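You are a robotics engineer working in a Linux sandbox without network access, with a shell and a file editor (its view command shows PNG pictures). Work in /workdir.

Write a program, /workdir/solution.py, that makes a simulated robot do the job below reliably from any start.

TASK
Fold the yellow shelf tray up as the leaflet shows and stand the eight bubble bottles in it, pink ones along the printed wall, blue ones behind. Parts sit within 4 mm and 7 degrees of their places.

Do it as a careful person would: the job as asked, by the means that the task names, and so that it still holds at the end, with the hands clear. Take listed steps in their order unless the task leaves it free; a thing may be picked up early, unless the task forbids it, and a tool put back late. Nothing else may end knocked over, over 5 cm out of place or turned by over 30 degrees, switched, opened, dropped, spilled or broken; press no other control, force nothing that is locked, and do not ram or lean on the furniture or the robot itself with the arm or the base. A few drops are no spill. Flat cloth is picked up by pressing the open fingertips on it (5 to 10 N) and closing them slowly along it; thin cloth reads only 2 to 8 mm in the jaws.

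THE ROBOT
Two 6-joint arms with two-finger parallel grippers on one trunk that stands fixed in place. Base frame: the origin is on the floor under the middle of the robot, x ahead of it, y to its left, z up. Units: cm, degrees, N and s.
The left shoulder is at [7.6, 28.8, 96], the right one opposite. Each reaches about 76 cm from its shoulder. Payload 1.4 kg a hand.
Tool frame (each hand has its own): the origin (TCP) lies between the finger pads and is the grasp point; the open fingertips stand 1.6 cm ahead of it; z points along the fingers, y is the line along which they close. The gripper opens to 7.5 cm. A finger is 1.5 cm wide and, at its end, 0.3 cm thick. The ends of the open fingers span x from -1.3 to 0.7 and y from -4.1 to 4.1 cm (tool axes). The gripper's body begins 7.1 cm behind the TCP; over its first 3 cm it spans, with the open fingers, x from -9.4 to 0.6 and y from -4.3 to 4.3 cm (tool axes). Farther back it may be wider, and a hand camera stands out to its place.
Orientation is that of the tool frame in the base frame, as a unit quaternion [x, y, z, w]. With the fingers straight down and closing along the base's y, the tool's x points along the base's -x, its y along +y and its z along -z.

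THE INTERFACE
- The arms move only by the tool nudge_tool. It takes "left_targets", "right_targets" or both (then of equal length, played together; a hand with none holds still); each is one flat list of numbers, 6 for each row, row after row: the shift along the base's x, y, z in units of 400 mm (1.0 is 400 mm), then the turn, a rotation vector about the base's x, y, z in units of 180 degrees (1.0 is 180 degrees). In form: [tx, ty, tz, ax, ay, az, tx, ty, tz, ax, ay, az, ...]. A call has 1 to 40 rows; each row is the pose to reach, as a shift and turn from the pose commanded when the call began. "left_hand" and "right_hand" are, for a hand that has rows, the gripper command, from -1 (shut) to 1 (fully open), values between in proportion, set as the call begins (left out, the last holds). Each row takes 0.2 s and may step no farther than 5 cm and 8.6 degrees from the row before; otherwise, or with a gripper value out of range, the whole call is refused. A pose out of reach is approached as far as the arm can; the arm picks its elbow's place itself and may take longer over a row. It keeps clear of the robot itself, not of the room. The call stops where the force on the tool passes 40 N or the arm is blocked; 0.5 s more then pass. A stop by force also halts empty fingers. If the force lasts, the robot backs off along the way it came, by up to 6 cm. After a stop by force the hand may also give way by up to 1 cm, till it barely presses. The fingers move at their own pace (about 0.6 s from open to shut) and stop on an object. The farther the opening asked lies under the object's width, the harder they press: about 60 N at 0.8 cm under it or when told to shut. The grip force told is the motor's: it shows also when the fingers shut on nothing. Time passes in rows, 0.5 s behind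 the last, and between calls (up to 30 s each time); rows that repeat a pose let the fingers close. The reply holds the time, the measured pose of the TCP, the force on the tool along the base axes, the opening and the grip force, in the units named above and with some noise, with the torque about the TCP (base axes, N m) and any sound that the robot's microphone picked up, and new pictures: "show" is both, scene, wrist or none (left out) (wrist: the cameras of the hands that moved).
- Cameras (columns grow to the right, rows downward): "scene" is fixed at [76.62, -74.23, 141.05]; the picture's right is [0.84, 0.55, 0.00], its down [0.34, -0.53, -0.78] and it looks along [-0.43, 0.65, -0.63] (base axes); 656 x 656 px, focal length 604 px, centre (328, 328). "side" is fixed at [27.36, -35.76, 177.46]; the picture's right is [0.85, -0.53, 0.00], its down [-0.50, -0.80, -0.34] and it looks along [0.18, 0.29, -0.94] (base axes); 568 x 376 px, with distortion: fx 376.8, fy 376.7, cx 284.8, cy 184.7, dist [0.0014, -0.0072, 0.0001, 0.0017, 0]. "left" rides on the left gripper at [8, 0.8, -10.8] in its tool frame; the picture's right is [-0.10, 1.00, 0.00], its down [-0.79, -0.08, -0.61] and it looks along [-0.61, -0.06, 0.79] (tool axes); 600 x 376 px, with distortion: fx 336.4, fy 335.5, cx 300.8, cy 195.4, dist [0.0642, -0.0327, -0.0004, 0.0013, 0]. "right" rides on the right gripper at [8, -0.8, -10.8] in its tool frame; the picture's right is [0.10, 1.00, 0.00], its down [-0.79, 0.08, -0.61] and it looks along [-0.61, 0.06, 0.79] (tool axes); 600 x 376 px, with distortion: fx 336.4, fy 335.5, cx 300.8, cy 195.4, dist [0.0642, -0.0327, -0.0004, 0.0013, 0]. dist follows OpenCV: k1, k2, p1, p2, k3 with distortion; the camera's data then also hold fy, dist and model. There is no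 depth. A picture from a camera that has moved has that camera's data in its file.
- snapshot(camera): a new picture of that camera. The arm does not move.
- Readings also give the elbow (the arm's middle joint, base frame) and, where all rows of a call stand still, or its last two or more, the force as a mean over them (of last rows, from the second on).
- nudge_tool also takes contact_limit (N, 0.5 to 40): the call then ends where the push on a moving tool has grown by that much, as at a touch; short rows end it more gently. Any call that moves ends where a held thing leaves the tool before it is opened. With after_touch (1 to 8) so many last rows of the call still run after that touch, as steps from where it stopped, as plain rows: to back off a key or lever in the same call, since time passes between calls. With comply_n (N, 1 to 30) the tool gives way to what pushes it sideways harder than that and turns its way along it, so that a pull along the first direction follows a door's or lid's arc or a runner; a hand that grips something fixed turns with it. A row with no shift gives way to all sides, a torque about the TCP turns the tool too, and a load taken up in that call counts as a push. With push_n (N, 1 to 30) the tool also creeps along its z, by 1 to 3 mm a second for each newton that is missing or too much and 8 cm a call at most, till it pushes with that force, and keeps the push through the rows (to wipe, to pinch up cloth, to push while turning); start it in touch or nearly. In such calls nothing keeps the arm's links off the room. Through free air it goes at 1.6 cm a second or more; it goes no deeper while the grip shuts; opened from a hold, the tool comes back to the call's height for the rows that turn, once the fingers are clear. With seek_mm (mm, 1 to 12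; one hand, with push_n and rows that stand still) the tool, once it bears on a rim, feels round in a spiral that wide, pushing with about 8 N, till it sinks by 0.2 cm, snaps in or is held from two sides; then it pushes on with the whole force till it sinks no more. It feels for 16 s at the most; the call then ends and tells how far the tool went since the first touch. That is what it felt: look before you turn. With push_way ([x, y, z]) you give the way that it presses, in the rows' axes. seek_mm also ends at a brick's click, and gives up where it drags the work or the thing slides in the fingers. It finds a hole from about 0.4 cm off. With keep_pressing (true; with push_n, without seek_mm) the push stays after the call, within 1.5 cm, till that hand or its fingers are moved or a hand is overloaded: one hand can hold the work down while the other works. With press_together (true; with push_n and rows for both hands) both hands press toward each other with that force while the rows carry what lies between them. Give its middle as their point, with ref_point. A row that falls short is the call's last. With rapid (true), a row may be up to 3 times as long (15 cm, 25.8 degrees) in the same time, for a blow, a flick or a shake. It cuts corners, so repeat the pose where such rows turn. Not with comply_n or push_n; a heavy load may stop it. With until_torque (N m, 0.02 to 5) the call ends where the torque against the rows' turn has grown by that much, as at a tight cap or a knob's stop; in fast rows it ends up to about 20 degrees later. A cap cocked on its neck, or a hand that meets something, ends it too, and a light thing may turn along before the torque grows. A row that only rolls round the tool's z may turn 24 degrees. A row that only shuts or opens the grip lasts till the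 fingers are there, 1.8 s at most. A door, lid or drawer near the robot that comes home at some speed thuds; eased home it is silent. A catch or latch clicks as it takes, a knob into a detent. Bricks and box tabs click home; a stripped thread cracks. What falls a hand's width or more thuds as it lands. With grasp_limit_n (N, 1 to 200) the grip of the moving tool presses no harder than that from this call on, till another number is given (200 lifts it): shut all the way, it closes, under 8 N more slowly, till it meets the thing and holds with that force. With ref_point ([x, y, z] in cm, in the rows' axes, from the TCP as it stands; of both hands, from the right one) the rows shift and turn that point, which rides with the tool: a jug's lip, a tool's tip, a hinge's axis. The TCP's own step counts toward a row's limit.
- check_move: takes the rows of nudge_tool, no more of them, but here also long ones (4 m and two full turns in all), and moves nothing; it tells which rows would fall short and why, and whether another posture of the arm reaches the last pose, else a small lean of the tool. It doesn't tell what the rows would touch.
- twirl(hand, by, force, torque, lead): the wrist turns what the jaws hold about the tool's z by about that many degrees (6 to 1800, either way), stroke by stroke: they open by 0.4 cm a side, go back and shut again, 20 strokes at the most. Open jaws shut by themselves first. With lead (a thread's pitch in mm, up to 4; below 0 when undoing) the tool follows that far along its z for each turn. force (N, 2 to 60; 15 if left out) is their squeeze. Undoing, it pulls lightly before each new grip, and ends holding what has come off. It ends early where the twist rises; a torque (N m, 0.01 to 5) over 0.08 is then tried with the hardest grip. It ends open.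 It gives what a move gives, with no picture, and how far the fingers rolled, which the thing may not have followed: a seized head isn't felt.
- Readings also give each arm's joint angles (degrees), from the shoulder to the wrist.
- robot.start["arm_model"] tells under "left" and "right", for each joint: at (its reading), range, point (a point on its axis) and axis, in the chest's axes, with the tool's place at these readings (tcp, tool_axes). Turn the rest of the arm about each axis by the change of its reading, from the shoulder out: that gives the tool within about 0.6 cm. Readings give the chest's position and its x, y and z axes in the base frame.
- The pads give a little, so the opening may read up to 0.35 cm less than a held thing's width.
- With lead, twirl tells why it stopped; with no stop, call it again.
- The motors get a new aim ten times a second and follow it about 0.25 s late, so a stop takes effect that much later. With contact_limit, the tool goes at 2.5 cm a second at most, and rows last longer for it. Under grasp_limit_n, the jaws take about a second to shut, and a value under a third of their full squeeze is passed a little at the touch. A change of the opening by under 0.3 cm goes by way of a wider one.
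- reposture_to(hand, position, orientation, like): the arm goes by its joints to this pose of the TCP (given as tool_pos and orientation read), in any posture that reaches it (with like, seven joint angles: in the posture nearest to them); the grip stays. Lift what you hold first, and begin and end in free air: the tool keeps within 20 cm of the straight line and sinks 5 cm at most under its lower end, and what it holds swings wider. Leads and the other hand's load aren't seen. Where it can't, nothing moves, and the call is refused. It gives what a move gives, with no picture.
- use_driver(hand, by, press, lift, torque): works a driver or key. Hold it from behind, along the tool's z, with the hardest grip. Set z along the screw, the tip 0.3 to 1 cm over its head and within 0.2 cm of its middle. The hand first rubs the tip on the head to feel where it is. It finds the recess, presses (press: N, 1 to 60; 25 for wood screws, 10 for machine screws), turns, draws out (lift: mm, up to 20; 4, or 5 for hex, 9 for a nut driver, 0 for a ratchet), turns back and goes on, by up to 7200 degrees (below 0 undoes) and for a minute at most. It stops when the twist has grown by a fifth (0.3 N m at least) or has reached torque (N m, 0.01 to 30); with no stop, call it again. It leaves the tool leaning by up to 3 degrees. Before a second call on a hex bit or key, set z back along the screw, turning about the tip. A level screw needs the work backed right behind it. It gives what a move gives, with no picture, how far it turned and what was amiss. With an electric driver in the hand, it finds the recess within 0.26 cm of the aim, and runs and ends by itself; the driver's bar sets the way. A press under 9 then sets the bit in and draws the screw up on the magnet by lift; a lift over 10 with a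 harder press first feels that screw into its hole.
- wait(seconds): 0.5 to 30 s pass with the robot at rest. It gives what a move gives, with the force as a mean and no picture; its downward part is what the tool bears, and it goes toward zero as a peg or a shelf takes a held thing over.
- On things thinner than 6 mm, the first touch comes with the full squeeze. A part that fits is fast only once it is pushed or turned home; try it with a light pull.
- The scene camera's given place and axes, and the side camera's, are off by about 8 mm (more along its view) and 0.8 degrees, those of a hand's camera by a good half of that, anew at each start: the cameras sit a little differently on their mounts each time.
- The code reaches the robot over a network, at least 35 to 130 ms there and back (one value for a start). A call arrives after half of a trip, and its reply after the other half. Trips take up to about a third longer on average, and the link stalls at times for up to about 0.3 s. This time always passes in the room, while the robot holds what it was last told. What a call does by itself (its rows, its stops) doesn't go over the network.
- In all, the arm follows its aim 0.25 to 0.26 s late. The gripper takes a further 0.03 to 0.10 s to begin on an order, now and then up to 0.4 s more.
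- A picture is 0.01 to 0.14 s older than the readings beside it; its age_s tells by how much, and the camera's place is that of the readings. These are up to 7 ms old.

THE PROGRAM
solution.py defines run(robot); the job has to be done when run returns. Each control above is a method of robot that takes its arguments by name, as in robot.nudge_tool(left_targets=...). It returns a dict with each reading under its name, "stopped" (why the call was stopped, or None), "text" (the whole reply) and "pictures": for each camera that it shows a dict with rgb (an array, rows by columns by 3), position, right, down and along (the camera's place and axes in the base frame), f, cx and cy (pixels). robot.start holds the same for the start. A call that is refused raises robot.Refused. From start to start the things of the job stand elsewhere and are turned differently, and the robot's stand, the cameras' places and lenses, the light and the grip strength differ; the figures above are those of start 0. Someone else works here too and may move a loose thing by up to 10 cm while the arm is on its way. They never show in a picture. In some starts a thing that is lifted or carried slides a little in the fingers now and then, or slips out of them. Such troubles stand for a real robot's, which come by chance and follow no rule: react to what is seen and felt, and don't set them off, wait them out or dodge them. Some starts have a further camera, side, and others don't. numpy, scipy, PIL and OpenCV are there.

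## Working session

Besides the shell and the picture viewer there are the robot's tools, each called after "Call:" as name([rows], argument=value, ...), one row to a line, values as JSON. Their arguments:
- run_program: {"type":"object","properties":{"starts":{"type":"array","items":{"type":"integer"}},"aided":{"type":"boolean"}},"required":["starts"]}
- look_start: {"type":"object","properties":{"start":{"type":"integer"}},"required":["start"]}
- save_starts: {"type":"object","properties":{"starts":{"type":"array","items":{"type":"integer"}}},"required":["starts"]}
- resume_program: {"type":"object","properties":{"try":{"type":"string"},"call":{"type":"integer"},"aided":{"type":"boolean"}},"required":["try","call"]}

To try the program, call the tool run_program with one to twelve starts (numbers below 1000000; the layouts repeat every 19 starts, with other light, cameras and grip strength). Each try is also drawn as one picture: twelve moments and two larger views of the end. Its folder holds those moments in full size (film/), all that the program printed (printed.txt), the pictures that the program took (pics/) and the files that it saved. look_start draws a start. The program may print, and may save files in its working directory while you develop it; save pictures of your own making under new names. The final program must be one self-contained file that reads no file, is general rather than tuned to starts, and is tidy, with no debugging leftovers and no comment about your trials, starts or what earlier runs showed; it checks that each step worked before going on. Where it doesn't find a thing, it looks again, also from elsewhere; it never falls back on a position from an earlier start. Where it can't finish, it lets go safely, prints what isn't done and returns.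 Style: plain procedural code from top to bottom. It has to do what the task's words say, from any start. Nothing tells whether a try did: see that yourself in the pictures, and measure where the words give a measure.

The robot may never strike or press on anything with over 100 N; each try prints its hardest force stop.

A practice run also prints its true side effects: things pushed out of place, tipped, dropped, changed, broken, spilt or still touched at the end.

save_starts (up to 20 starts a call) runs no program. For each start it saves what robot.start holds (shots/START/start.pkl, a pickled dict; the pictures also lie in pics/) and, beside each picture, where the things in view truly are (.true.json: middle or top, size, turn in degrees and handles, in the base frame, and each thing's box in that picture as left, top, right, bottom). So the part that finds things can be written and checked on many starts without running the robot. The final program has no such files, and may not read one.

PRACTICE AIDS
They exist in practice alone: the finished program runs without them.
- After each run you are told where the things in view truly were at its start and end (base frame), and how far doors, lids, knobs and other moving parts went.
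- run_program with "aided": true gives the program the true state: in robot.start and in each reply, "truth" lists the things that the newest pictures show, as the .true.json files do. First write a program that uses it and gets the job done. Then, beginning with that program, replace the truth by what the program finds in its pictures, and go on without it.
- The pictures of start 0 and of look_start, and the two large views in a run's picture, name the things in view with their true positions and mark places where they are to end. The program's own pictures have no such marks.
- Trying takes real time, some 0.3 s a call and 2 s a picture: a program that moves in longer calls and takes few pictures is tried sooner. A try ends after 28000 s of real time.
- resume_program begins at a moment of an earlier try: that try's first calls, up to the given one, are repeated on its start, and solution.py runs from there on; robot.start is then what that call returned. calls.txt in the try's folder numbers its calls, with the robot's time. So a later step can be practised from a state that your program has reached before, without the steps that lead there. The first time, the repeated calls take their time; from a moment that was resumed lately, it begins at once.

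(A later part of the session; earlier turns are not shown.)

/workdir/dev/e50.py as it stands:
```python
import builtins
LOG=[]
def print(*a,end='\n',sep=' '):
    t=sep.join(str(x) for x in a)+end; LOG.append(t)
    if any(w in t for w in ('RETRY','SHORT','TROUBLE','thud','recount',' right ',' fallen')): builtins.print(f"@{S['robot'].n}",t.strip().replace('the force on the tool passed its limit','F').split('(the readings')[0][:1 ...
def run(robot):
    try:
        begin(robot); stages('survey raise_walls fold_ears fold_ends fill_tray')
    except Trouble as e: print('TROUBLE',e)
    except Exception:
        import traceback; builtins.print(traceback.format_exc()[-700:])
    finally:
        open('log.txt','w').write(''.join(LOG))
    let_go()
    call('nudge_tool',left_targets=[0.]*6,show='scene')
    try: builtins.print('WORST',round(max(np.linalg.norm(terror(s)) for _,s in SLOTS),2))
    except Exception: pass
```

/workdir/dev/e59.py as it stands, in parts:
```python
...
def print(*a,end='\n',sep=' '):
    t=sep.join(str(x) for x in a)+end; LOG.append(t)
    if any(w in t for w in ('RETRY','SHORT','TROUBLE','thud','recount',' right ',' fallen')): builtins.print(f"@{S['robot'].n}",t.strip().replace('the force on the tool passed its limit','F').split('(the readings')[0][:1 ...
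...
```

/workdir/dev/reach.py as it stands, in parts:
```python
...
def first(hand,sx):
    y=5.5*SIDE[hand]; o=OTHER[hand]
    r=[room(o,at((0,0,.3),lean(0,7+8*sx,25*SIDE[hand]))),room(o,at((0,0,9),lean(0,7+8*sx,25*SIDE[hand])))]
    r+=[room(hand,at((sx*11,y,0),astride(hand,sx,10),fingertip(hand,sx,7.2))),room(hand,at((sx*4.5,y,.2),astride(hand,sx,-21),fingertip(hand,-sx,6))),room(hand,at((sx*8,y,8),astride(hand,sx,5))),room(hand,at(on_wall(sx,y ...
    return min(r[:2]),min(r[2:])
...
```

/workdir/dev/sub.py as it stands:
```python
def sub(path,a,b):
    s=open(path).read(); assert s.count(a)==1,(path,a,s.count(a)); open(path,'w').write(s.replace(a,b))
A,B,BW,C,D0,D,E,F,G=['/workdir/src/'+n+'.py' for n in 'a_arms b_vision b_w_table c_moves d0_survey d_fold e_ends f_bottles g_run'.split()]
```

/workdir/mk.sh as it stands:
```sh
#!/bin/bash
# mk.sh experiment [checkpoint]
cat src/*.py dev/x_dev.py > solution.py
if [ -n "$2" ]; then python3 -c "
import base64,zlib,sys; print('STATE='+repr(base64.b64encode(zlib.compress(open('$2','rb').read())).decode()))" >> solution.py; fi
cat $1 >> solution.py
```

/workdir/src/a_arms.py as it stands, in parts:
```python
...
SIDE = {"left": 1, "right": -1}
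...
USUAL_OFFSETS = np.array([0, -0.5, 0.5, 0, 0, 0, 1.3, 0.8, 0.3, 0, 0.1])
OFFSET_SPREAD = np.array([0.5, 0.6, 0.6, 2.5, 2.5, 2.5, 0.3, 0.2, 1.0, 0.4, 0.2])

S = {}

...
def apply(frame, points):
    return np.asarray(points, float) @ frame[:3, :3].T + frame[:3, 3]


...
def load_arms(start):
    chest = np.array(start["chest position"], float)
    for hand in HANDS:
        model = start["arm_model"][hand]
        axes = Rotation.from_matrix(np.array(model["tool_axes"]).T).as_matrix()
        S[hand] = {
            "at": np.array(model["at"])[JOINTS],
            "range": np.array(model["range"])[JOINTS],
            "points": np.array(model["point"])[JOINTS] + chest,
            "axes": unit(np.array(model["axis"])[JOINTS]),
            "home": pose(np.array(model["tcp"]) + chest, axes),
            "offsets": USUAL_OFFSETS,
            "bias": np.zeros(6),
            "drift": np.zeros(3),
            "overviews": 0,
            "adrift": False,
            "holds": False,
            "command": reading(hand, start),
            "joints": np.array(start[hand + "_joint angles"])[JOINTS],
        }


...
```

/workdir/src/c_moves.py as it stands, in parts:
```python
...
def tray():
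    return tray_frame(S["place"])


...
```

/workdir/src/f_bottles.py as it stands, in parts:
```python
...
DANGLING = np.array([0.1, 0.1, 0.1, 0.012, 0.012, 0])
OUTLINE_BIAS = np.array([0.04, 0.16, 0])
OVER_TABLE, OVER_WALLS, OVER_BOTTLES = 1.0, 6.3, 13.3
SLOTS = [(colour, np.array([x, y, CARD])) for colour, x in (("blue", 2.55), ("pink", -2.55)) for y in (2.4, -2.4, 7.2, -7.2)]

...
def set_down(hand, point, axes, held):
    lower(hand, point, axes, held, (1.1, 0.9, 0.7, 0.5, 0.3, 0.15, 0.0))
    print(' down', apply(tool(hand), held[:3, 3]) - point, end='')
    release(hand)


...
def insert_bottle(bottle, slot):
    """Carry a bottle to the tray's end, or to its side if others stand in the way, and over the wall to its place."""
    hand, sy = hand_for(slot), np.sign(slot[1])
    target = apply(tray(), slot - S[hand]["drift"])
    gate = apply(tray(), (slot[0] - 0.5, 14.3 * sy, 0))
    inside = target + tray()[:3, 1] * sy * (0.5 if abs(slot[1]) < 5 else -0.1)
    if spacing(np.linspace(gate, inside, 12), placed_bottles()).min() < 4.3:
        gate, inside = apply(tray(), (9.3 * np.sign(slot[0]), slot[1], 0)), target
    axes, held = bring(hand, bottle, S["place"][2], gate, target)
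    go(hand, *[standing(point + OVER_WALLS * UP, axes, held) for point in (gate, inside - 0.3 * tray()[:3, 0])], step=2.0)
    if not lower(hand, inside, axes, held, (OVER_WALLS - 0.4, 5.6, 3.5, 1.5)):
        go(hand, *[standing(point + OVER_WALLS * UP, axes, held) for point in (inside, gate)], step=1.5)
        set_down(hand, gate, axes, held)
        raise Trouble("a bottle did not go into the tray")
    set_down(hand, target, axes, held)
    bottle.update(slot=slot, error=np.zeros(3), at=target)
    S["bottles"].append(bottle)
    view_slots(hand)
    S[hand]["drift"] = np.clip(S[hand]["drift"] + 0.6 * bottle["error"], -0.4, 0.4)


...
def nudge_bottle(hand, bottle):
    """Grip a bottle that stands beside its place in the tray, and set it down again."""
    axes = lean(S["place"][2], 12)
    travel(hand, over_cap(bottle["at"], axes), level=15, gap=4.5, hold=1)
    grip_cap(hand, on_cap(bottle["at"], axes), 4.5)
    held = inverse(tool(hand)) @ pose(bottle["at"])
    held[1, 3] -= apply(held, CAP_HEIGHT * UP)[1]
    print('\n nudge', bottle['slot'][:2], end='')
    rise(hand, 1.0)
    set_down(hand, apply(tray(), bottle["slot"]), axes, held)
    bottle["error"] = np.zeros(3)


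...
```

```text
truly, at the end (base frame, cm): yellow shelf tray middle [41.1, 1.7, 74.1], turned -90.0 degrees; small bubble bottle middle [43.6, 4.3, 80.2], turned 0.0 degrees; small bubble bottle middle [43.8, -0.6, 80.2], turned -20.0 degrees; small bubble bottle middle [43.5, 8.9, 80.2], turned 19.0 degrees; small bubble bottle middle [43.8, -5.4, 80.2], turned 35.0 degrees; small bubble bottle middle [38.6, -5.4, 80.2], turned -11.0 degrees; small bubble bottle middle [38.5, 8.9, 80.2], turned 36.0 degrees; small bubble bottle middle [38.5, -0.8, 80.2], turned 122.0 degrees; small bubble bottle middle [38.7, 4.1, 80.2], turned -151.0 degrees; yellow shelf tray left wall top middle [41.1, 12.0, 79.0], turned to 92.2 degrees (shut 90.0, open 0.0); yellow shelf tray left front ear middle [37.9, 11.9, 76.5], turned to 89.4 degrees (shut 90.0, open 0.0); yellow shelf tray left outer wall middle [41.1, 12.3, 76.6], turned to 89.4 degrees (shut 90.0, open 0.0); yellow shelf tray left inner wall middle [41.1, 11.6, 76.6], turned to 87.0 degrees (shut 90.0, open 0.0); yellow shelf tray right wall top middle [41.0, -8.5, 79.0], turned to 92.5 degrees (shut 90.0, open 0.0); yellow shelf tray right front ear middle [37.9, -8.5, 76.5], turned to 89.4 degrees (shut 90.0, open 0.0); yellow shelf tray right outer wall middle [41.0, -8.8, 76.6], turned to 89.4 degrees (shut 90.0, open 0.0)
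truly, parts that move: yellow shelf tray left outer wall turns from 90 (shut) to 0 (open) degrees: 0 at the start, 0 to 90.6 on the way, 89.4 at the end; yellow shelf tray left wall top turns from 90 (shut) to 0 (open) degrees: -0 at the start, -0.1 to 98.8 on the way, 92.2 at the end; yellow shelf tray left front ear turns from 90 (shut) to 0 (open) degrees: -0 at the start, -18.4 to 148.8 on the way, 89.4 at the end; yellow shelf tray left inner wall turns from 90 (shut) to 0 (open) degrees: -0 at the start, -0 to 111 on the way, 87 at the end; yellow shelf tray left back ear turns from 90 (shut) to 0 (open) degrees: 0 at the start, -23.2 to 140.9 on the way, 89.4 at the end; yellow shelf tray front wall turns from 90 (shut) to 0 (open) degrees: -0 at the start, -0 to 144.7 on the way, 88.4 at the end; yellow shelf tray back wall turns from 90 (shut) to 0 (open) degrees: -0 at the start, -0 to 146.5 on the way, 86.4 at the end; yellow shelf tray right front ear turns from 90 (shut) to 0 (open) degrees: 0 at the start, -7.2 to 150.1 on the way, 89.4 at the end
variant 1 8 8 0.12 1.06 [ 0.1 -0.2  0.2]
variant 2 8 8 0.16 1.05 [ 0.1 -0.2  0.2]
WORST 0.21

start 218: the program ran to its end; ended at 1659 s after 1000 calls; force stops 0; side effects: none; picture: runs/132_start218/film.png
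truly, at the start (base frame, cm): yellow shelf tray middle [48.9, 0.3, 74.1], turned -76.0 degrees; small bubble bottle middle [35.4, 29.1, 79.9], turned -3.0 degrees; small bubble bottle middle [41.8, -23.0, 79.9], turned 3.0 degrees; small bubble bottle middle [38.8, 36.5, 79.9], turned 11.0 degrees; small bubble bottle middle [40.8, -36.7, 79.9], turned 61.0 degrees; small bubble bottle middle [62.1, -27.0, 79.9], turned -52.0 degrees; small bubble bottle middle [60.6, 34.0, 79.9], turned -2.0 degrees; small bubble bottle middle [47.8, -36.8, 79.9], turned -11.0 degrees; small bubble bottle middle [62.8, 43.2, 79.9], turned -23.0 degrees; yellow shelf tray left front ear middle [38.3, 10.5, 74.1], turned to -0.0 degrees (shut 90.0, open 0.0); yellow shelf tray left inner wall middle [44.3, 18.3, 74.1], turned to -0.0 degrees (shut 90.0, open 0.0); yellow shelf tray left wall top middle [45.0, 15.6, 74.1], turned to -0.0 degrees (shut 90.0, open 0.0); yellow shelf tray left outer wall middle [45.7, 12.9, 74.1], turned to 0.0 degrees (shut 90.0, open 0.0); yellow shelf tray left back ear middle [53.3, 14.4, 74.1], turned to 0.0 degrees (shut 90.0, open 0.0); yellow shelf tray front wall middle [41.3, -1.7, 74.1], turned to -0.0 degrees (shut 90.0, open 0.0); yellow shelf tray back wall middle [56.6, 2.3, 74.1], turned to -0.0 degrees (shut 90.0, open 0.0)
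truly, at the end (base frame, cm): yellow shelf tray middle [42.1, 1.9, 74.1], turned -90.0 degrees; small bubble bottle middle [44.8, 4.4, 80.2], turned -7.0 degrees; small bubble bottle middle [44.9, -0.6, 80.2], turned -7.0 degrees; small bubble bottle middle [44.5, 9.1, 80.2], turned -1.0 degrees; small bubble bottle middle [44.7, -5.3, 80.2], turned 74.0 degrees; small bubble bottle middle [39.7, -0.6, 80.2], turned -54.0 degrees; small bubble bottle middle [39.6, 4.6, 80.2], turned -10.0 degrees; small bubble bottle middle [39.7, -5.5, 80.2], turned -2.0 degrees; small bubble bottle middle [39.6, 9.0, 80.2], turned -37.0 degrees; yellow shelf tray left wall top middle [42.1, 12.1, 79.0], turned to 93.2 degrees (shut 90.0, open 0.0); yellow shelf tray left front ear middle [39.0, 12.1, 76.5], turned to 89.4 degrees (shut 90.0, open 0.0); yellow shelf tray left outer wall middle [42.1, 12.4, 76.6], turned to 89.4 degrees (shut 90.0, open 0.0); yellow shelf tray left inner wall middle [42.1, 11.7, 76.6], turned to 86.0 degrees (shut 90.0, open 0.0); yellow shelf tray right wall top middle [42.1, -8.3, 79.0], turned to 93.3 degrees (shut 90.0, open 0.0); yellow shelf tray right front ear middle [38.9, -8.3, 76.5], turned to 89.4 degrees (shut 90.0, open 0.0); yellow shelf tray left back ear middle [45.4, 12.1, 76.6], turned to 89.4 degrees (shut 90.0, open 0.0)
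truly, parts that move: yellow shelf tray left front ear turns from 90 (shut) to 0 (open) degrees: -0 at the start, -17.6 to 151.6 on the way, 89.4 at the end; yellow shelf tray left inner wall turns from 90 (shut) to 0 (open) degrees: -0 at the start, -0.1 to 110.7 on the way, 86 at the end; yellow shelf tray left wall top turns from 90 (shut) to 0 (open) degrees: -0 at the start, -0.1 to 98.6 on the way, 93.2 at the end; yellow shelf tray left outer wall turns from 90 (shut) to 0 (open) degrees: 0 at the start, 0 to 90.6 on the way, 89.4 at the end; yellow shelf tray left back ear turns from 90 (shut) to 0 (open) degrees: 0 at the start, -22.6 to 139.4 on the way, 89.4 at the end; yellow shelf tray front wall turns from 90 (shut) to 0 (open) degrees: -0 at the start, -0 to 144.4 on the way, 88.7 at the end; yellow shelf tray back wall turns from 90 (shut) to 0 (open) degrees: -0 at the start, -0 to 146.3 on the way, 86 at the end; yellow shelf tray right front ear turns from 90 (shut) to 0 (open) degrees: 0 at the start, -6.3 to 151.7 on the way, 89.4 at the end
variant 1 8 8 0.51 1.05 [ 0.2 -0.2  0.7]
variant 2 8 8 0.34 1.06 [ 0.2 -0.2  0.7]
WORST 0.3

start 219: the program ran to its end; ended at 1719 s after 1010 calls; force stops 1, the hardest at 40 N; side effects: none; picture: runs/132_start219/film.png
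truly, at the start (base frame, cm): yellow shelf tray middle [49.1, 4.1, 74.1], turned -86.0 degrees; small bubble bottle middle [36.8, 25.4, 79.9], turned 18.0 degrees; small bubble bottle middle [41.9, -31.2, 79.9], turned 53.0 degrees; small bubble bottle middle [38.8, 34.8, 79.9], turned 44.0 degrees; small bubble bottle middle [36.4, -41.8, 79.9], turned -65.0 degrees; small bubble bottle middle [52.5, -32.3, 79.9], turned -9.0 degrees; small bubble bottle middle [55.2, 22.7, 79.9], turned 23.0 degrees; small bubble bottle middle [56.1, -44.7, 79.9], turned -21.0 degrees; small bubble bottle middle [61.7, 42.1, 79.9], turned -4.0 degrees; yellow shelf tray left front ear middle [40.4, 16.1, 74.1], turned to -0.0 degrees (shut 90.0, open 0.0); yellow shelf tray front wall middle [41.2, 3.5, 74.1], turned to -0.0 degrees (shut 90.0, open 0.0); yellow shelf tray left outer wall middle [48.1, 17.1, 74.1], turned to 0.0 degrees (shut 90.0, open 0.0); yellow shelf tray left wall top middle [47.9, 19.9, 74.1], turned to -0.0 degrees (shut 90.0, open 0.0); yellow shelf tray left inner wall middle [47.7, 22.6, 74.1], turned to -0.0 degrees (shut 90.0, open 0.0); yellow shelf tray right front ear middle [42.3, -9.0, 74.1], turned to 0.0 degrees (shut 90.0, open 0.0); yellow shelf tray left back ear middle [55.9, 17.2, 74.1], turned to 0.0 degrees (shut 90.0, open 0.0)
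truly, at the end (base frame, cm): yellow shelf tray middle [42.4, 1.3, 74.1], turned -90.0 degrees; small bubble bottle middle [45.1, 3.8, 80.2], turned 24.0 degrees; small bubble bottle middle [45.1, -1.2, 80.2], turned 55.0 degrees; small bubble bottle middle [45.1, 8.3, 80.2], turned 33.0 degrees; small bubble bottle middle [45.1, -5.8, 80.2], turned -44.0 degrees; small bubble bottle middle [39.8, -1.3, 80.2], turned -5.0 degrees; small bubble bottle middle [40.0, 3.8, 80.2], turned 29.0 degrees; small bubble bottle middle [39.8, -6.1, 80.2], turned -6.0 degrees; small bubble bottle middle [39.9, 8.5, 80.2], turned -18.0 degrees; yellow shelf tray left wall top middle [42.5, 11.5, 79.0], turned to 93.2 degrees (shut 90.0, open 0.0); yellow shelf tray left front ear middle [39.3, 11.6, 76.5], turned to 89.4 degrees (shut 90.0, open 0.0); yellow shelf tray left outer wall middle [42.5, 11.9, 76.6], turned to 89.4 degrees (shut 90.0, open 0.0); yellow shelf tray left inner wall middle [42.5, 11.2, 76.6], turned to 85.9 degrees (shut 90.0, open 0.0); yellow shelf tray left back ear middle [45.7, 11.5, 76.6], turned to 89.4 degrees (shut 90.0, open 0.0); yellow shelf tray right wall top middle [42.3, -8.9, 79.0], turned to 92.3 degrees (shut 90.0, open 0.0); yellow shelf tray right front ear middle [39.2, -8.9, 76.5], turned to 89.4 degrees (shut 90.0, open 0.0)
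truly, parts that move: yellow shelf tray left front ear turns from 90 (shut) to 0 (open) degrees: -0 at the start, -16.3 to 149.7 on the way, 89.4 at the end; yellow shelf tray front wall turns from 90 (shut) to 0 (open) degrees: -0 at the start, -0 to 143.9 on the way, 88.7 at the end; yellow shelf tray left outer wall turns from 90 (shut) to 0 (open) degrees: 0 at the start, 0 to 90.6 on the way, 89.4 at the end; yellow shelf tray left wall top turns from 90 (shut) to 0 (open) degrees: -0 at the start, -0.1 to 98.6 on the way, 93.2 at the end; yellow shelf tray left inner wall turns from 90 (shut) to 0 (open) degrees: -0 at the start, -0 to 106.3 on the way, 85.9 at the end; yellow shelf tray right front ear turns from 90 (shut) to 0 (open) degrees: 0 at the start, -4.8 to 145.9 on the way, 89.4 at the end; yellow shelf tray left back ear turns from 90 (shut) to 0 (open) degrees: 0 at the start, -23.1 to 140.3 on the way, 89.4 at the end; yellow shelf tray right inner wall turns from 90 (shut) to 0 (open) degrees: -0 at the start, -0 to 110.4 on the way, 86.9 at the end
variant 1 8 8 0.19 1.04 [-0.2 -0.3 -0.3]
variant 2 8 8 0.21 1.02 [-0.2  0.2 -0.3]
@289 RETRY raise_wall ('left', 1) stopped in row 2 (right hand): F at 40 N 
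WORST 0.25

start 220: the program ran to its end; ended at 1742 s after 1050 calls; force stops 0; side effects: none; picture: runs/132_start220/film.png
truly, at the start (base frame, cm): yellow shelf tray middle [43.7, -1.5, 74.1], turned -105.0 degrees; small bubble bottle middle [32.7, 19.4, 79.9], turned 21.0 degrees; small bubble bottle middle [32.0, -34.3, 79.9], turned -4.0 degrees; small bubble bottle middle [31.1, 29.7, 79.9], turned 30.0 degrees; small bubble bottle middle [37.9, -46.6, 79.9], turned 53.0 degrees; small bubble bottle middle [57.1, -29.0, 79.9], turned -21.0 degrees; small bubble bottle middle [41.6, 21.9, 79.9], turned 159.0 degrees; small bubble bottle middle [57.2, -39.9, 79.9], turned -14.0 degrees; small bubble bottle middle [44.8, 28.5, 79.9], turned 1.0 degrees; yellow shelf tray left front ear middle [39.4, 12.6, 74.1], turned to -0.0 degrees (shut 90.0, open 0.0); yellow shelf tray front wall middle [36.1, 0.5, 74.1], turned to -0.0 degrees (shut 90.0, open 0.0); yellow shelf tray left outer wall middle [47.0, 11.1, 74.1], turned to 0.0 degrees (shut 90.0, open 0.0); yellow shelf tray left wall top middle [47.7, 13.8, 74.1], turned to -0.0 degrees (shut 90.0, open 0.0); yellow shelf tray left inner wall middle [48.4, 16.4, 74.1], turned to -0.0 degrees (shut 90.0, open 0.0); yellow shelf tray right front ear middle [33.0, -11.7, 74.1], turned to 0.0 degrees (shut 90.0, open 0.0); yellow shelf tray left back ear middle [54.4, 8.7, 74.1], turned to 0.0 degrees (shut 90.0, open 0.0)
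truly, at the end (base frame, cm): yellow shelf tray middle [41.2, 2.1, 74.1], turned -90.0 degrees; small bubble bottle middle [43.8, 9.3, 80.2], turned 42.0 degrees; small bubble bottle middle [44.0, -0.3, 80.2], turned 8.0 degrees; small bubble bottle middle [43.9, 4.6, 80.2], turned 29.0 degrees; small bubble bottle middle [43.9, -5.0, 80.2], turned 82.0 degrees; small bubble bottle middle [38.8, -0.5, 80.2], turned -20.0 degrees; small bubble bottle middle [38.8, 9.3, 80.2], turned 171.0 degrees; small bubble bottle middle [38.9, -5.3, 80.2], turned -2.0 degrees; small bubble bottle middle [38.8, 4.7, 80.2], turned 2.0 degrees; yellow shelf tray left wall top middle [41.2, 12.3, 79.0], turned to 92.6 degrees (shut 90.0, open 0.0); yellow shelf tray left front ear middle [38.0, 12.3, 76.5], turned to 89.4 degrees (shut 90.0, open 0.0); yellow shelf tray left outer wall middle [41.2, 12.7, 76.6], turned to 89.4 degrees (shut 90.0, open 0.0); yellow shelf tray left inner wall middle [41.2, 11.9, 76.6], turned to 86.6 degrees (shut 90.0, open 0.0); yellow shelf tray left back ear middle [44.4, 12.3, 76.6], turned to 89.4 degrees (shut 90.0, open 0.0); yellow shelf tray right wall top middle [41.3, -8.1, 79.0], turned to 92.5 degrees (shut 90.0, open 0.0); yellow shelf tray right front ear middle [38.2, -8.1, 76.5], turned to 89.4 degrees (shut 90.0, open 0.0)
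truly, parts that move: yellow shelf tray left front ear turns from 90 (shut) to 0 (open) degrees: -0 at the start, -6.6 to 148 on the way, 89.4 at the end; yellow shelf tray front wall turns from 90 (shut) to 0 (open) degrees: -0 at the start, -0 to 144.5 on the way, 88.8 at the end; yellow shelf tray left outer wall turns from 90 (shut) to 0 (open) degrees: 0 at the start, 0 to 90.6 on the way, 89.4 at the end; yellow shelf tray left wall top turns from 90 (shut) to 0 (open) degrees: -0 at the start, -0 to 99.3 on the way, 92.6 at the end; yellow shelf tray left inner wall turns from 90 (shut) to 0 (open) degrees: -0 at the start, -0 to 111 on the way, 86.6 at the end; yellow shelf tray right front ear turns from 90 (shut) to 0 (open) degrees: 0 at the start, -17.9 to 146.8 on the way, 89.4 at the end; yellow shelf tray left back ear turns from 90 (shut) to 0 (open) degrees: 0 at the start, -10.2 to 162.5 on the way, 89.4 at the end; yellow shelf tray right inner wall turns from 90 (shut) to 0 (open) degrees: -0 at the start, -0 to 108.4 on the way, 86.7 at the end
variant 1 8 8 0.42 1.04 [-0.1 -0.2  0.3]
variant 2 8 8 0.41 1.04 [-0.1 -0.2  0.3]
WORST 0.32

start 221: the program ran to its end; ended at 1573 s after 935 calls; force stops 0; side effects: none; picture: runs/132_start221/film.png
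truly, at the start (base frame, cm): yellow shelf tray middle [41.3, 5.9, 74.1], turned -96.0 degrees; small bubble bottle middle [30.9, 36.8, 79.9], turned -14.0 degrees; small bubble bottle middle [32.9, -22.4, 79.9], turned -9.0 degrees; small bubble bottle middle [32.3, 43.9, 79.9], turned 5.0 degrees; small bubble bottle middle [36.4, -37.4, 79.9], turned 78.0 degrees; small bubble bottle middle [43.8, -26.0, 79.9], turned 88.0 degrees; small bubble bottle middle [38.5, 32.4, 79.9], turned 24.0 degrees; small bubble bottle middle [57.7, -31.5, 79.9], turned -5.0 degrees; small bubble bottle middle [56.7, 45.2, 79.9], turned 160.0 degrees; yellow shelf tray right front ear middle [32.2, -5.7, 74.1], turned to 0.0 degrees (shut 90.0, open 0.0); yellow shelf tray right wall top middle [39.5, -9.8, 74.1], turned to -0.0 degrees (shut 90.0, open 0.0); yellow shelf tray right inner wall middle [39.2, -12.5, 74.1], turned to -0.0 degrees (shut 90.0, open 0.0); yellow shelf tray right outer wall middle [39.8, -7.0, 74.1], turned to 0.0 degrees (shut 90.0, open 0.0); yellow shelf tray right back ear middle [47.6, -7.4, 74.1], turned to -0.0 degrees (shut 90.0, open 0.0); yellow shelf tray front wall middle [33.4, 6.8, 74.1], turned to -0.0 degrees (shut 90.0, open 0.0); yellow shelf tray left front ear middle [35.0, 19.3, 74.1], turned to -0.0 degrees (shut 90.0, open 0.0)
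truly, at the end (base frame, cm): yellow shelf tray middle [41.0, 1.6, 74.1], turned -90.0 degrees; small bubble bottle middle [43.6, 4.1, 80.2], turned -31.0 degrees; small bubble bottle middle [43.6, -5.5, 80.2], turned -26.0 degrees; small bubble bottle middle [43.7, 8.8, 80.2], turned -24.0 degrees; small bubble bottle middle [43.6, -1.0, 80.2], turned 92.0 degrees; small bubble bottle middle [38.6, -0.9, 80.2], turned 83.0 degrees; small bubble bottle middle [38.6, 4.1, 80.2], turned 19.0 degrees; small bubble bottle middle [38.4, -5.6, 80.2], turned -2.0 degrees; small bubble bottle middle [38.6, 8.7, 80.2], turned 139.0 degrees; yellow shelf tray left wall top middle [41.1, 11.8, 79.0], turned to 91.9 degrees (shut 90.0, open 0.0); yellow shelf tray left front ear middle [37.9, 11.8, 76.5], turned to 89.4 degrees (shut 90.0, open 0.0); yellow shelf tray left outer wall middle [41.1, 12.2, 76.6], turned to 89.4 degrees (shut 90.0, open 0.0); yellow shelf tray left inner wall middle [41.1, 11.4, 76.6], turned to 87.2 degrees (shut 90.0, open 0.0); yellow shelf tray left back ear middle [44.3, 11.8, 76.6], turned to 89.4 degrees (shut 90.0, open 0.0); yellow shelf tray right wall top middle [41.0, -8.6, 79.0], turned to 90.0 degrees (shut 90.0, open 0.0); yellow shelf tray right front ear middle [37.8, -8.6, 76.5], turned to 89.4 degrees (shut 90.0, open 0.0)
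truly, parts that move: yellow shelf tray right front ear turns from 90 (shut) to 0 (open) degrees: 0 at the start, -16.6 to 149 on the way, 89.4 at the end; yellow shelf tray right wall top turns from 90 (shut) to 0 (open) degrees: -0 at the start, -0 to 97.9 on the way, 90 at the end; yellow shelf tray right inner wall turns from 90 (shut) to 0 (open) degrees: -0 at the start, -0 to 109.8 on the way, 89.2 at the end; yellow shelf tray right outer wall turns from 90 (shut) to 0 (open) degrees: 0 at the start, 0 to 90.5 on the way, 89.4 at the end; yellow shelf tray right back ear turns from 90 (shut) to 0 (open) degrees: -0 at the start, -22.7 to 141.4 on the way, 89.4 at the end; yellow shelf tray front wall turns from 90 (shut) to 0 (open) degrees: -0 at the start, -0 to 144 on the way, 88.3 at the end; yellow shelf tray left front ear turns from 90 (shut) to 0 (open) degrees: -0 at the start, -5.3 to 153.3 on the way, 89.4 at the end; yellow shelf tray left inner wall turns from 90 (shut) to 0 (open) degrees: -0 at the start, -0 to 111.6 on the way, 87.2 at the end
variant 1 8 8 0.2 1.03 [ 0.1  0.1 -0.1]
variant 2 8 8 0.26 1.02 [ 0.1  0.1 -0.1]
WORST 0.21
```

```bash
cd /workdir && tail -c 1500 runs/132_start213/log.txt; echo; echo ======; tail -c 900 runs/132_start220/log.txt; echo; echo =====; tail -c 900 runs/132_start218/log.txt; ls dev | tr '\n' ' '
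```

```text
 [0.25 0.1 ]; 57 [-0.09 -0.07] [-0.05 -0.2 ]; 50 [0.28 0.01] [0.35 0.  ]; 65 [ 0.21 -0.11] [ 0.25 -0.2 ]; 
 nudge [-2.55  2.4 ] down [-0.01 -0.02  0.09]
 slots 0.61 [42.01  1.93 -0.05] 44 [0.11 0.12] [0.25 0.1 ]; 58 [-0.1  -0.09] [-0.05 -0.2 ]; 52 [0.06 0.18] [0.15 0.1 ]; 63 [ 0.22 -0.11] [ 0.25 -0.2 ]; 
 nudge [-2.55  7.2 ] down [ 0.04 -0.09  0.13]
 slots 0.62 [42.03  1.93 -0.04] 44 [0.1  0.14] [0.25 0.1 ]; 57 [-0.09 -0.07] [-0.05 -0.2 ]; 50 [0.05 0.19] [0.15 0.1 ]; 62 [ 0.13 -0.02] [ 0.15 -0.1 ]; 
 slots 0.62 [42.    2.07  0.48] 50 [ 0.17 -0.06] [ 0.35 -0.1 ]; 68 [-0.    0.09] [0.15 0.1 ]; 76 [0.12 0.01] [ 0.25 -0.1 ]; 
bring pink [ 52.5 -39. ] [ 52. -38.] [ 39.11 -12.41] 1.0 15 gap 2.88 32 [-0.14 -0.08  0.27] in jaws 33 33 [-0.04 -0.    0.02] [-0.17  0.13] down [ 0.02 -0.01  0.13]
 slots 0.57 [42.02  2.08  0.56] 44 [ 0.18 -0.08] [ 0.35 -0.1 ]; 57 [-0.03  0.05] [0.15 0.1 ]; 56 [0.12 0.07] [ 0.25 -0.1 ]; 67 [0.11 0.17] [0.25 0.1 ]; 
 slots 0.58 [42.    1.96 -0.17] 44 [0.09 0.19] [0.25 0.1 ]; 56 [-0.09 -0.12] [-0.05 -0.2 ]; 55 [0.14 0.17] [0.15 0.1 ]; 62 [ 0.18 -0.03] [ 0.15 -0.1 ]; 
 slots 0.52 [42.16  2.01  0.33] 46 [0.16 0.01] [ 0.35 -0.1 ]; 58 [-0.03  0.15] [0.15 0.1 ]; 59 [0.08 0.21] [ 0.25 -0.1 ]; 67 [0.11 0.26] [0.25 0.1 ]; 
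 nudge [-2.55 -7.2 ] down [-0.   -0.01  0.07]
 slots 0.58 [42.03  2.08  0.66] 44 [ 0.16 -0.14] [ 0.35 -0.1 ]; 56 [-0.03  0.07] [0.15 0.1 ]; 62 [ 0.14 -0.01] [ 0.25 -0.1 ]; 74 [-0.02 -0.1 ] [ 0.15 -0.2 ]; 
checkpoint fill_tray call 911
clock 1575.5

======
[41.26  1.99  0.21] 44 [ 0.24 -0.16] [ 0.35 -0.1 ]; 53 [0.03 0.11] [0.15 0.1 ]; 61 [ 0.16 -0.11] [ 0.15 -0.2 ]; 71 [ 0.13 -0.16] [ 0.25 -0.2 ]; 
 nudge [ 2.55 -2.4 ] down [-0.04 -0.01  0.08]
 slots 0.6 [41.28  1.91  0.13] 44 [ 0.15 -0.24] [ 0.25 -0.2 ]; 53 [0.05 0.1 ] [0.15 0.1 ]; 61 [ 0.16 -0.1 ] [ 0.15 -0.2 ]; 71 [ 0.14 -0.16] [ 0.25 -0.2 ]; 
 slots 0.59 [41.27  1.84 -0.46] 48 [ 0.11 -0.01] [0.15 0.1 ]; 61 [-0.02 -0.02] [0.05 0.  ]; 56 [0.19 0.05] [0.15 0.2 ]; 64 [ 0.18 -0.04] [0.15 0.  ]; 
 slots 0.59 [41.23  1.93  0.2 ] 47 [ 0.12 -0.28] [ 0.25 -0.2 ]; 54 [0.01 0.12] [0.15 0.1 ]; 62 [ 0.17 -0.12] [ 0.15 -0.2 ]; 73 [ 0.12 -0.14] [ 0.25 -0.2 ]; 
 nudge [ 2.55 -2.4 ] down [-0.   -0.01  0.02]
 slots 0.58 [41.24  1.97  0.24] 44 [ 0.14 -0.08] [0.25 0.  ]; 57 [0.04 0.15] [0.15 0.1 ]; 61 [ 0.16 -0.06] [ 0.15 -0.2 ]; 70 [ 0.12 -0.13] [ 0.25 -0.2 ]; 
checkpoint fill_tray call 1046
clock 1734.3

=====
0.58 [42.05  1.99  0.11] 45 [ 0.19 -0.09] [ 0.25 -0.1 ]; 54 [0.02 0.04] [0.05 0.  ]; 61 [ 0.19 -0.04] [ 0.15 -0.1 ]; 72 [ 0.15 -0.14] [ 0.15 -0.2 ]; 
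 slots 0.6 [42.06  1.69 -0.39] 44 [0.13 0.02] [0.15 0.1 ]; 57 [-0.17  0.03] [-0.15 -0.  ]; 51 [0.27 0.06] [0.15 0.1 ]; 61 [ 0.11 -0.1 ] [ 0.05 -0.1 ]; 
 nudge [-2.55  2.4 ] down [ 0.01 -0.04  0.1 ]
 slots 0.62 [42.11  1.68 -0.26] 45 [0.13 0.06] [0.15 0.1 ]; 57 [-0.17  0.08] [-0.15 -0.  ]; 53 [0.11 0.23] [0.05 0.3 ]; 61 [ 0.11 -0.05] [ 0.05 -0.1 ]; 
 nudge [-2.55  2.4 ] down [-0.02 -0.02  0.15]
 slots 0.61 [42.1   1.67 -0.36] 44 [0.16 0.03] [0.15 0.1 ]; 58 [-0.17  0.07] [-0.15 -0.  ]; 51 [0.06 0.18] [0.05 0.3 ]; 61 [ 0.11 -0.05] [ 0.05 -0.1 ]; 
 slots 0.58 [41.99  1.98  0.11] 45 [ 0.19 -0.11] [ 0.25 -0.1 ]; 53 [0.03 0.03] [0.05 0.  ]; 61 [ 0.23 -0.05] [ 0.15 -0.1 ]; 70 [ 0.18 -0.16] [ 0.15 -0.2 ]; 
checkpoint fill_tray call 996
clock 1652.2
b_vision_old.py base.py cal.py cal2.py ck.py dry.py e1.py e10.py e11.py e12.py e13.py e14.py e15.py e16.py e17.py e18.py e19.py e2.py e20.py e21.py e22.py e23.py e24.py e25.py e26.py e27.py e28.py e29.py e3.py e30.py e31.py e32.py e33.py e34.py e35.py e36.py e37.py e38.py e4.py e40.py e41.py e42.py e43.py e44.py e45.py e46.py e47.py e48.py e5.py e50.py e51.py e52.py e53.py e54.py e55.py e56.py e57.py e58.py e59.py e6.py e7.py e8.py e9.py err.py fing.py geo.py kin.py lay.py mont.py off.py r1.py reach.py reach2.py rect.py rectall.py sub.py sum.sh sv.py t.py t1.py t10.py t11.py t12.py t13.py t14.py t15.py t16.py t17.py t2.py t20.py t21.py t22.py t3.py t30.py t31.py t4.py t5.py t6.py t7.py t8.py t9.py t_search.py tall.py top.py tv.py views.pkl walls.py wp.py ws.py ws2.py ws3.py x_common.py x_dev.py zb.py zf.py zg.py zr.py zs.py zv.py 
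```

```bash
cd /workdir && ls -d runs/12[5-9]* runs/13* | tr '\n' ' '; cat > dev/st.py <<'EOF'
import re,sys,glob,numpy as np
np.set_printoptions(suppress=True,precision=2,linewidth=200)
num=r'\s*(-?[\d.]+)\s+(-?[\d.]+)\s*'
def stats(dirs):
    fin=[];first=[];nud=[];gr=[];nn=0
    for d in dirs:
        try: L=open(d+'/log.txt').read().split('\n')
        except: continue
        if not any('checkpoint fill_tray' in l for l in L): continue
        rows=[]
        prev=''
        for l in L:
            if l.startswith(' slots'):
                e=np.array([[float(v) for v in m] for m in re.findall(r'\d+ \['+num+r'\] \['+num+r'\];',l)])
                if len(e):
                    if 'bring' in prev: first.append([len(e),*e[-1]])
                    if 'nudge' in prev: nn+=1
                    rows.append(e)
            m=re.search(r'gap ([\d.]+) \d+ \[\s*(\S+)\s+(\S+)\s+(\S+)\s*\]',l)
            if m: gr.append([float(v.strip(']')) for v in m.groups()])
            if l.strip(): prev=l
        full=[r for r in rows if len(r)==4]
        fin.append(full[-1])
    fin=np.array(fin);first=np.array(first);gr=np.array(gr)
    print(len(fin),'runs; nudges',nn/len(fin),'grip',gr.mean(0),gr.std(0))
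    print('final right half mean (meas, true)\n',fin.mean(0),'\nsd\n',fin.std(0),'\n true-meas',(fin[...,2:]-fin[...,:2]).mean((0,1)),(fin[...,2:]-fin[...,:2]).std((0,1)))
    for k in range(1,5): print('first set',k,first[first[:,0]==k][:,1:].mean(0),first[first[:,0]==k][:,1:].std(0))
for g in sys.argv[1:]:
    print('==',g); stats(sorted(d for p in g.split(',') for d in glob.glob('runs/'+p)))
EOF
python3 dev/st.py '12[6-9]_*,13[01]_*' '132_*'
```

```text
runs/125_start24 runs/125_start26 runs/125_start27 runs/125_start29 runs/125_start30 runs/125_start31 runs/126_start32 runs/126_start33 runs/127_start33 runs/127_start34 runs/128_start27 runs/128_start29 runs/128_start32 runs/128_start33 runs/128_start34 runs/128_start35 runs/128_start36 runs/128_start37 runs/129_start100 runs/129_start101 runs/129_start102 runs/129_start103 runs/129_start104 runs/129_start105 runs/129_start106 runs/129_start107 runs/129_start108 runs/129_start109 runs/130_start200 runs/130_start201 runs/130_start202 runs/130_start203 runs/130_start204 runs/130_start205 runs/130_start206 runs/130_start207 runs/130_start208 runs/130_start209 runs/130_start210 runs/130_start211 runs/131_start211 runs/132_start212 runs/132_start213 runs/132_start214 runs/132_start215 runs/132_start216 runs/132_start217 runs/132_start218 runs/132_start219 runs/132_start220 runs/132_start221 == 12[6-9]_*,13[01]_*
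19 runs; nudges 5.052631578947368 grip [ 2.87 -0.1   0.02  0.57] [0.01 0.15 0.06 0.1 ]
final right half mean (meas, true)
 [[ 0.1  -0.09  0.14 -0.08]
 [ 0.05  0.03  0.1   0.02]
 [ 0.12  0.01  0.06 -0.08]
 [ 0.1   0.02  0.08 -0.01]] 
sd
 [[0.07 0.08 0.07 0.09]
 [0.07 0.08 0.09 0.08]
 [0.08 0.08 0.08 0.1 ]
 [0.08 0.06 0.08 0.1 ]] 
 true-meas [ 0.   -0.03] [0.06 0.08]
first set 1 [ 0.23 -0.02  0.29 -0.03] [0.09 0.1  0.1  0.13]
first set 2 [ 0.08 -0.03  0.11 -0.02] [0.1  0.11 0.14 0.12]
first set 3 [0.07 0.06 0.14 0.03] [0.09 0.12 0.1  0.11]
first set 4 [ 0.14  0.02  0.13 -0.01] [0.09 0.1  0.1  0.11]
== 132_*
10 runs; nudges 7.6 grip [ 2.86 -0.08  0.01  0.22] [0.01 0.18 0.06 0.12]
final right half mean (meas, true)
 [[ 0.11 -0.09  0.17 -0.07]
 [ 0.04  0.07  0.1   0.05]
 [ 0.15 -0.02  0.1  -0.13]
 [ 0.09 -0.03  0.09 -0.08]] 
sd
 [[0.05 0.08 0.09 0.09]
 [0.07 0.06 0.07 0.08]
 [0.07 0.05 0.09 0.05]
 [0.06 0.11 0.11 0.13]] 
 true-meas [ 0.02 -0.04] [0.08 0.06]
first set 1 [ 0.27 -0.01  0.33 -0.03] [0.12 0.11 0.14 0.12]
first set 2 [ 0.05 -0.01  0.07 -0.01] [0.1  0.11 0.1  0.12]
first set 3 [0.16 0.03 0.24 0.01] [0.17 0.1  0.19 0.1 ]
first set 4 [0.17 0.05 0.18 0.02] [0.12 0.12 0.14 0.11]
```

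```bash
cd /workdir && cat > dev/st2.py <<'EOF'
import re,sys,glob,numpy as np
np.set_printoptions(suppress=True,precision=2,linewidth=200)
num=r'\s*(-?[\d.]+)\s+(-?[\d.]+)\s*'
order={(2.55,2.4):0,(2.55,7.2):1,(-2.55,2.4):2,(-2.55,7.2):3}
def stats(dirs):
    N={};B={};D={}
    for d in dirs:
        try: L=open(d+'/log.txt').read().split('\n')
        except: continue
        if not any('checkpoint fill_tray' in l for l in L): continue
        prev='';last=None;drift={1:np.zeros(2),-1:np.zeros(2)}
        for l in L:
            if l.startswith(' slots'):
                e=np.array([[float(v) for v in m] for m in re.findall(r'\d+ \['+num+r'\] \['+num+r'\];',l)])
                m=re.search(r'nudge \['+num+r'\]',prev)
                if m and len(e):
                    x,y=float(m[1]),float(m[2]); k=order[x,abs(y)]
                    if k<len(e) and last is not None and len(last)==len(e): N.setdefault((np.sign(y),k),[]).append([*last[k],*e[k]])
                m=re.search(r'bring \w+ \[.*?\] \[.*?\] \['+num+r'\]',prev)
                if m and len(e):
                    sy=int(np.sign(float(m[2])))
                    B.setdefault((sy,len(e)-1),[]).append([*(e[-1,:2]+drift[sy]),*(e[-1,2:]+drift[sy])])
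                    drift[sy]=np.clip(drift[sy]+.6*e[-1,:2],-.4,.4)
                last=e
            if l.strip(): prev=l
    print('nudge: before(meas,true) after(meas,true)')
    for k in sorted(N): a=np.array(N[k]); print(k,len(a),a.mean(0),a.std(0)[4:])
    a=np.concatenate(list(N.values())); print('all',a.mean(0),a.std(0), 'slope x',np.polyfit(a[:,0],a[:,6],1),'slope y',np.polyfit(a[:,1],a[:,7],1))
    print('bring: raw error without drift (meas,true)')
    for k in sorted(B): a=np.array(B[k]); print(k,len(a),a.mean(0),a.std(0))
for g in sys.argv[1:]:
    print('==',g); stats(sorted(d for p in g.split(',') for d in glob.glob('runs/'+p)))
EOF
python3 dev/st2.py '12[6-9]_*,13[01]_*' '132_*'
```

```text
== 12[6-9]_*,13[01]_*
nudge: before(meas,true) after(meas,true)
(np.float64(-1.0), 0) 27 [ 0.16 -0.1   0.17 -0.13  0.09 -0.11  0.08 -0.16] [0.1  0.11 0.12 0.12]
(np.float64(-1.0), 1) 2 [ 0.17  0.2   0.2   0.25  0.02 -0.01  0.05 -0.05] [0.03 0.03 0.1  0.05]
(np.float64(-1.0), 2) 11 [ 0.17 -0.04  0.18 -0.14  0.09 -0.13  0.1  -0.23] [0.08 0.12 0.13 0.13]
(np.float64(-1.0), 3) 4 [ 0.12  0.16  0.12  0.11  0.06 -0.    0.07 -0.09] [0.05 0.07 0.08 0.11]
(np.float64(1.0), 0) 20 [0.22 0.02 0.3  0.01 0.09 0.06 0.16 0.06] [0.08 0.1  0.1  0.09]
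(np.float64(1.0), 1) 11 [ 0.11 -0.05  0.18 -0.02  0.02  0.1   0.08  0.12] [0.07 0.11 0.07 0.1 ]
(np.float64(1.0), 2) 14 [0.18 0.13 0.22 0.11 0.09 0.13 0.13 0.11] [0.07 0.07 0.08 0.08]
(np.float64(1.0), 3) 6 [ 0.27 -0.07  0.26 -0.11  0.08  0.05  0.08  0.03] [0.04 0.06 0.04 0.09]
all [ 0.18 -0.01  0.21 -0.03  0.08 -0.    0.11 -0.03] [0.12 0.17 0.14 0.18 0.08 0.14 0.11 0.17] slope x [-0.02  0.11] slope y [ 0.25 -0.03]
bring: raw error without drift (meas,true)
(-1, 0) 19 [ 0.24  0.    0.27 -0.03] [0.08 0.1  0.09 0.13]
(-1, 1) 19 [0.23 0.05 0.26 0.05] [0.09 0.09 0.11 0.11]
(-1, 2) 19 [0.26 0.02 0.3  0.  ] [0.09 0.1  0.1  0.12]
(-1, 3) 19 [0.34 0.1  0.33 0.06] [0.11 0.07 0.11 0.1 ]
(1, 0) 19 [ 0.23 -0.03  0.3  -0.04] [0.09 0.1  0.11 0.13]
(1, 1) 19 [ 0.21 -0.12  0.24 -0.11] [0.12 0.11 0.16 0.11]
(1, 2) 19 [0.26 0.05 0.35 0.  ] [0.08 0.09 0.08 0.09]
(1, 3) 19 [ 0.4  -0.05  0.4  -0.06] [0.1  0.1  0.11 0.11]
== 132_*
nudge: before(meas,true) after(meas,true)
(np.float64(-1.0), 0) 17 [ 0.19 -0.11  0.24 -0.11  0.11 -0.13  0.18 -0.13] [0.09 0.07 0.11 0.1 ]
(np.float64(-1.0), 1) 2 [0.16 0.18 0.15 0.15 0.08 0.01 0.05 0.05] [0.03 0.09 0.   0.05]
(np.float64(-1.0), 2) 6 [ 0.27  0.07  0.25  0.    0.14 -0.03  0.11 -0.13] [0.05 0.05 0.09 0.06]
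(np.float64(-1.0), 3) 7 [ 0.27  0.18  0.28  0.11  0.08 -0.06  0.08 -0.14] [0.06 0.08 0.12 0.09]
(np.float64(1.0), 0) 22 [0.23 0.11 0.28 0.13 0.09 0.16 0.14 0.2 ] [0.1  0.07 0.1  0.11]
(np.float64(1.0), 1) 4 [ 0.04 -0.07  0.05  0.01 -0.06  0.12 -0.05  0.16] [0.07 0.12 0.09 0.1 ]
(np.float64(1.0), 2) 16 [0.23 0.13 0.22 0.12 0.1  0.15 0.1  0.15] [0.06 0.1  0.14 0.12]
(np.float64(1.0), 3) 2 [ 0.24 -0.08  0.25 -0.15  0.07  0.    0.1  -0.05] [0.07 0.03 0.05 0.05]
all [0.22 0.06 0.24 0.05 0.09 0.05 0.12 0.05] [0.14 0.17 0.17 0.17 0.09 0.15 0.12 0.18] slope x [-0.08  0.13] slope y [0.27 0.03]
bring: raw error without drift (meas,true)
(-1, 0) 11 [ 0.23 -0.02  0.27 -0.04] [0.07 0.1  0.07 0.08]
(-1, 1) 10 [0.23 0.07 0.26 0.06] [0.06 0.07 0.05 0.07]
(-1, 2) 10 [ 0.32  0.01  0.37 -0.01] [0.07 0.08 0.1  0.09]
(-1, 3) 10 [0.49 0.17 0.51 0.13] [0.16 0.07 0.18 0.07]
(1, 0) 10 [ 0.32 -0.    0.42 -0.03] [0.12 0.12 0.15 0.15]
(1, 1) 10 [ 0.2  -0.09  0.23 -0.08] [0.1  0.05 0.11 0.12]
(1, 2) 10 [0.39 0.04 0.49 0.  ] [0.23 0.07 0.23 0.08]
(1, 3) 10 [ 0.4  -0.05  0.41 -0.06] [0.11 0.06 0.1  0.08]
```

```bash
cd /workdir && python3 - <<'EOF'
exec(open('dev/sub.py').read())
sub(A,'''            "drift": np.zeros(3),
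''','''            "drift": USUAL_DRIFT,
''')
sub(A,'''OFFSET_SPREAD = np.array([0.5, 0.6, 0.6, 2.5, 2.5, 2.5, 0.3, 0.2, 1.0, 0.4, 0.2])
''','''OFFSET_SPREAD = np.array([0.5, 0.6, 0.6, 2.5, 2.5, 2.5, 0.3, 0.2, 1.0, 0.4, 0.2])
USUAL_DRIFT = np.array([0.27, 0, 0])
''')
sub(F,'''OUTLINE_BIAS = np.array([0.04, 0.16, 0])
''','''OUTLINE_BIAS = np.array([0.04, 0.16, 0])
NUDGE_DRIFT = np.array([0.11, 0.11, 0])
''')
sub(F,'''set_down(hand, apply(tray(), bottle["slot"]), axes, held)''','''set_down(hand, apply(tray(), bottle["slot"] - NUDGE_DRIFT * [1, SIDE[hand], 0]), axes, held)''')
sub(F,'''S[hand]["drift"] + 0.6 * bottle["error"], -0.4, 0.4)''','''S[hand]["drift"] + 0.4 * bottle["error"], -0.4, 0.4)''')
s=open('dev/st2.py').read().replace("drift={1:np.zeros(2),-1:np.zeros(2)}","drift={1:np.array([.27,0]),-1:np.array([.27,0])}").replace("+.6*e","+.4*e"); open('dev/st2.py','w').write(s)
EOF
./mk.sh dev/e50.py; grep -n "RETRY" -B6 runs/132_start214/log.txt | cut -c1-400 | tail -12; grep -n "RETRY" -B6 runs/132_start219/log.txt | cut -c1-400 | tail -12;  grep -n "RETRY" -B4 -A6 runs/132_start216/log.txt | cut -c1-300
```

```text
18- [touch T=([31.8, 4.7, 74.1], -99.0, 0) g7.24/2 F5,-1,6 H-3,3,17 [10.16 -5.97  0.02]] [rest T=([31.7, 4.7, 74.1], -99.0, 0) bw=3.5 g7.51/0 F1,1,-1 H-3,2,17]
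19-
20- look208 0.98 [30.81  4.51 -8.9 ] [-0.89 -0.19  0.1 ] bw=4/3.5
21- [touch T=([31.8, 4.7, 74.1], -99.0, 0) g7.25/2 F6,0,5 H-4,3,17 [10.18 -5.74  0.05]] [-26 T=([31.6, 4.6, 74.1], -100.0, 0) bw=44.0 g6.59/9 F12,1,17 H-5,2,17]
22-  STOP call 227 stopped in row 8 (left hand): the force on the tool passed its limit at 40 N (the readings are from after the stop); the commanded pose is now the measured one
23-
24:RETRY begin_walls () stopped in row 8 (left hand): the force on the tool passed its limit at 40 N (the readings are from after the stop); the commanded pose is now the measured one
29- [touch  g7.25/2 F7,0,6 H-4,-1,14 [10.51  5.73  0.18]] [-26 T=([42.9, -4.7, 74.1], -72.0, 0) bw=59.6 g5.77/8 F11,-1,17 H-5,-1,14] [rest T=([42.8, -4.7, 74.1], -71.0, 0) bw=32.8 row=1.0 g7.45/0 F-0,-0,-1 H-3,-1,15]
30-
31- look278 0.96 [42.13 -4.   19.08] [-0.67  0.7   0.08] bw=27/32.8
32- [touch  g7.1/2 F7,0,4 H-4,1,18 [10.2   5.88  0.23]] [49 bw=49.6 lfe=-4.7 g7.1/3 F6,0,-0 H-4,0,17] [76 bw=77.6 g7.14/3 F8,-2,-5 H-5,-1,18] [back bw=74.9 g7.1/1 F3,-1,-2 H-4,1,17]
33-  STOP call 289 stopped in row 2 (right hand): the force on the tool passed its limit at 40 N (the readings are from after the stop); the commanded pose is now the measured one
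34-
35:RETRY raise_wall ('left', 1) stopped in row 2 (right hand): the force on the tool passed its limit at 40 N (the readings are from after the stop); the commanded pose is now the measured one
9-
10-bring blue [27.02 35.62] [26.76 42.56] [26.5 49.5] 13.3 15 gap 2.87 24 [-0.    0.08  0.26]
11-  left-tool call 87 stopped in row 8 (left hand): the held thing left the tool;  [0.0, 0.6, -0.1] [1.5, 0.2, -0.2]
12-
13:RETRY begin_walls () stopped in row 8 (left hand): the held thing left the tool; the commanded pose is now the measured one
14-
15- look98 0.93 [37.98 12.76 23.93] [ 0.08 -0.24 -0.07] bw=-0/-0.0
16-left -1 12 [41. -4. 17.] [3. 3. 3. 3. 3.] 18.7
17-left 1 30 [41. -4. 17.] [3. 3. 3. 3. 3.] 20.8
18-right -1 20 [ 41.   4. -17.] [3. 3. 3. 3. 3.] 20.0
19-right 1 -4 [ 41.   4. -17.] [3. 3. 3. 3. 3.] 12.8
```

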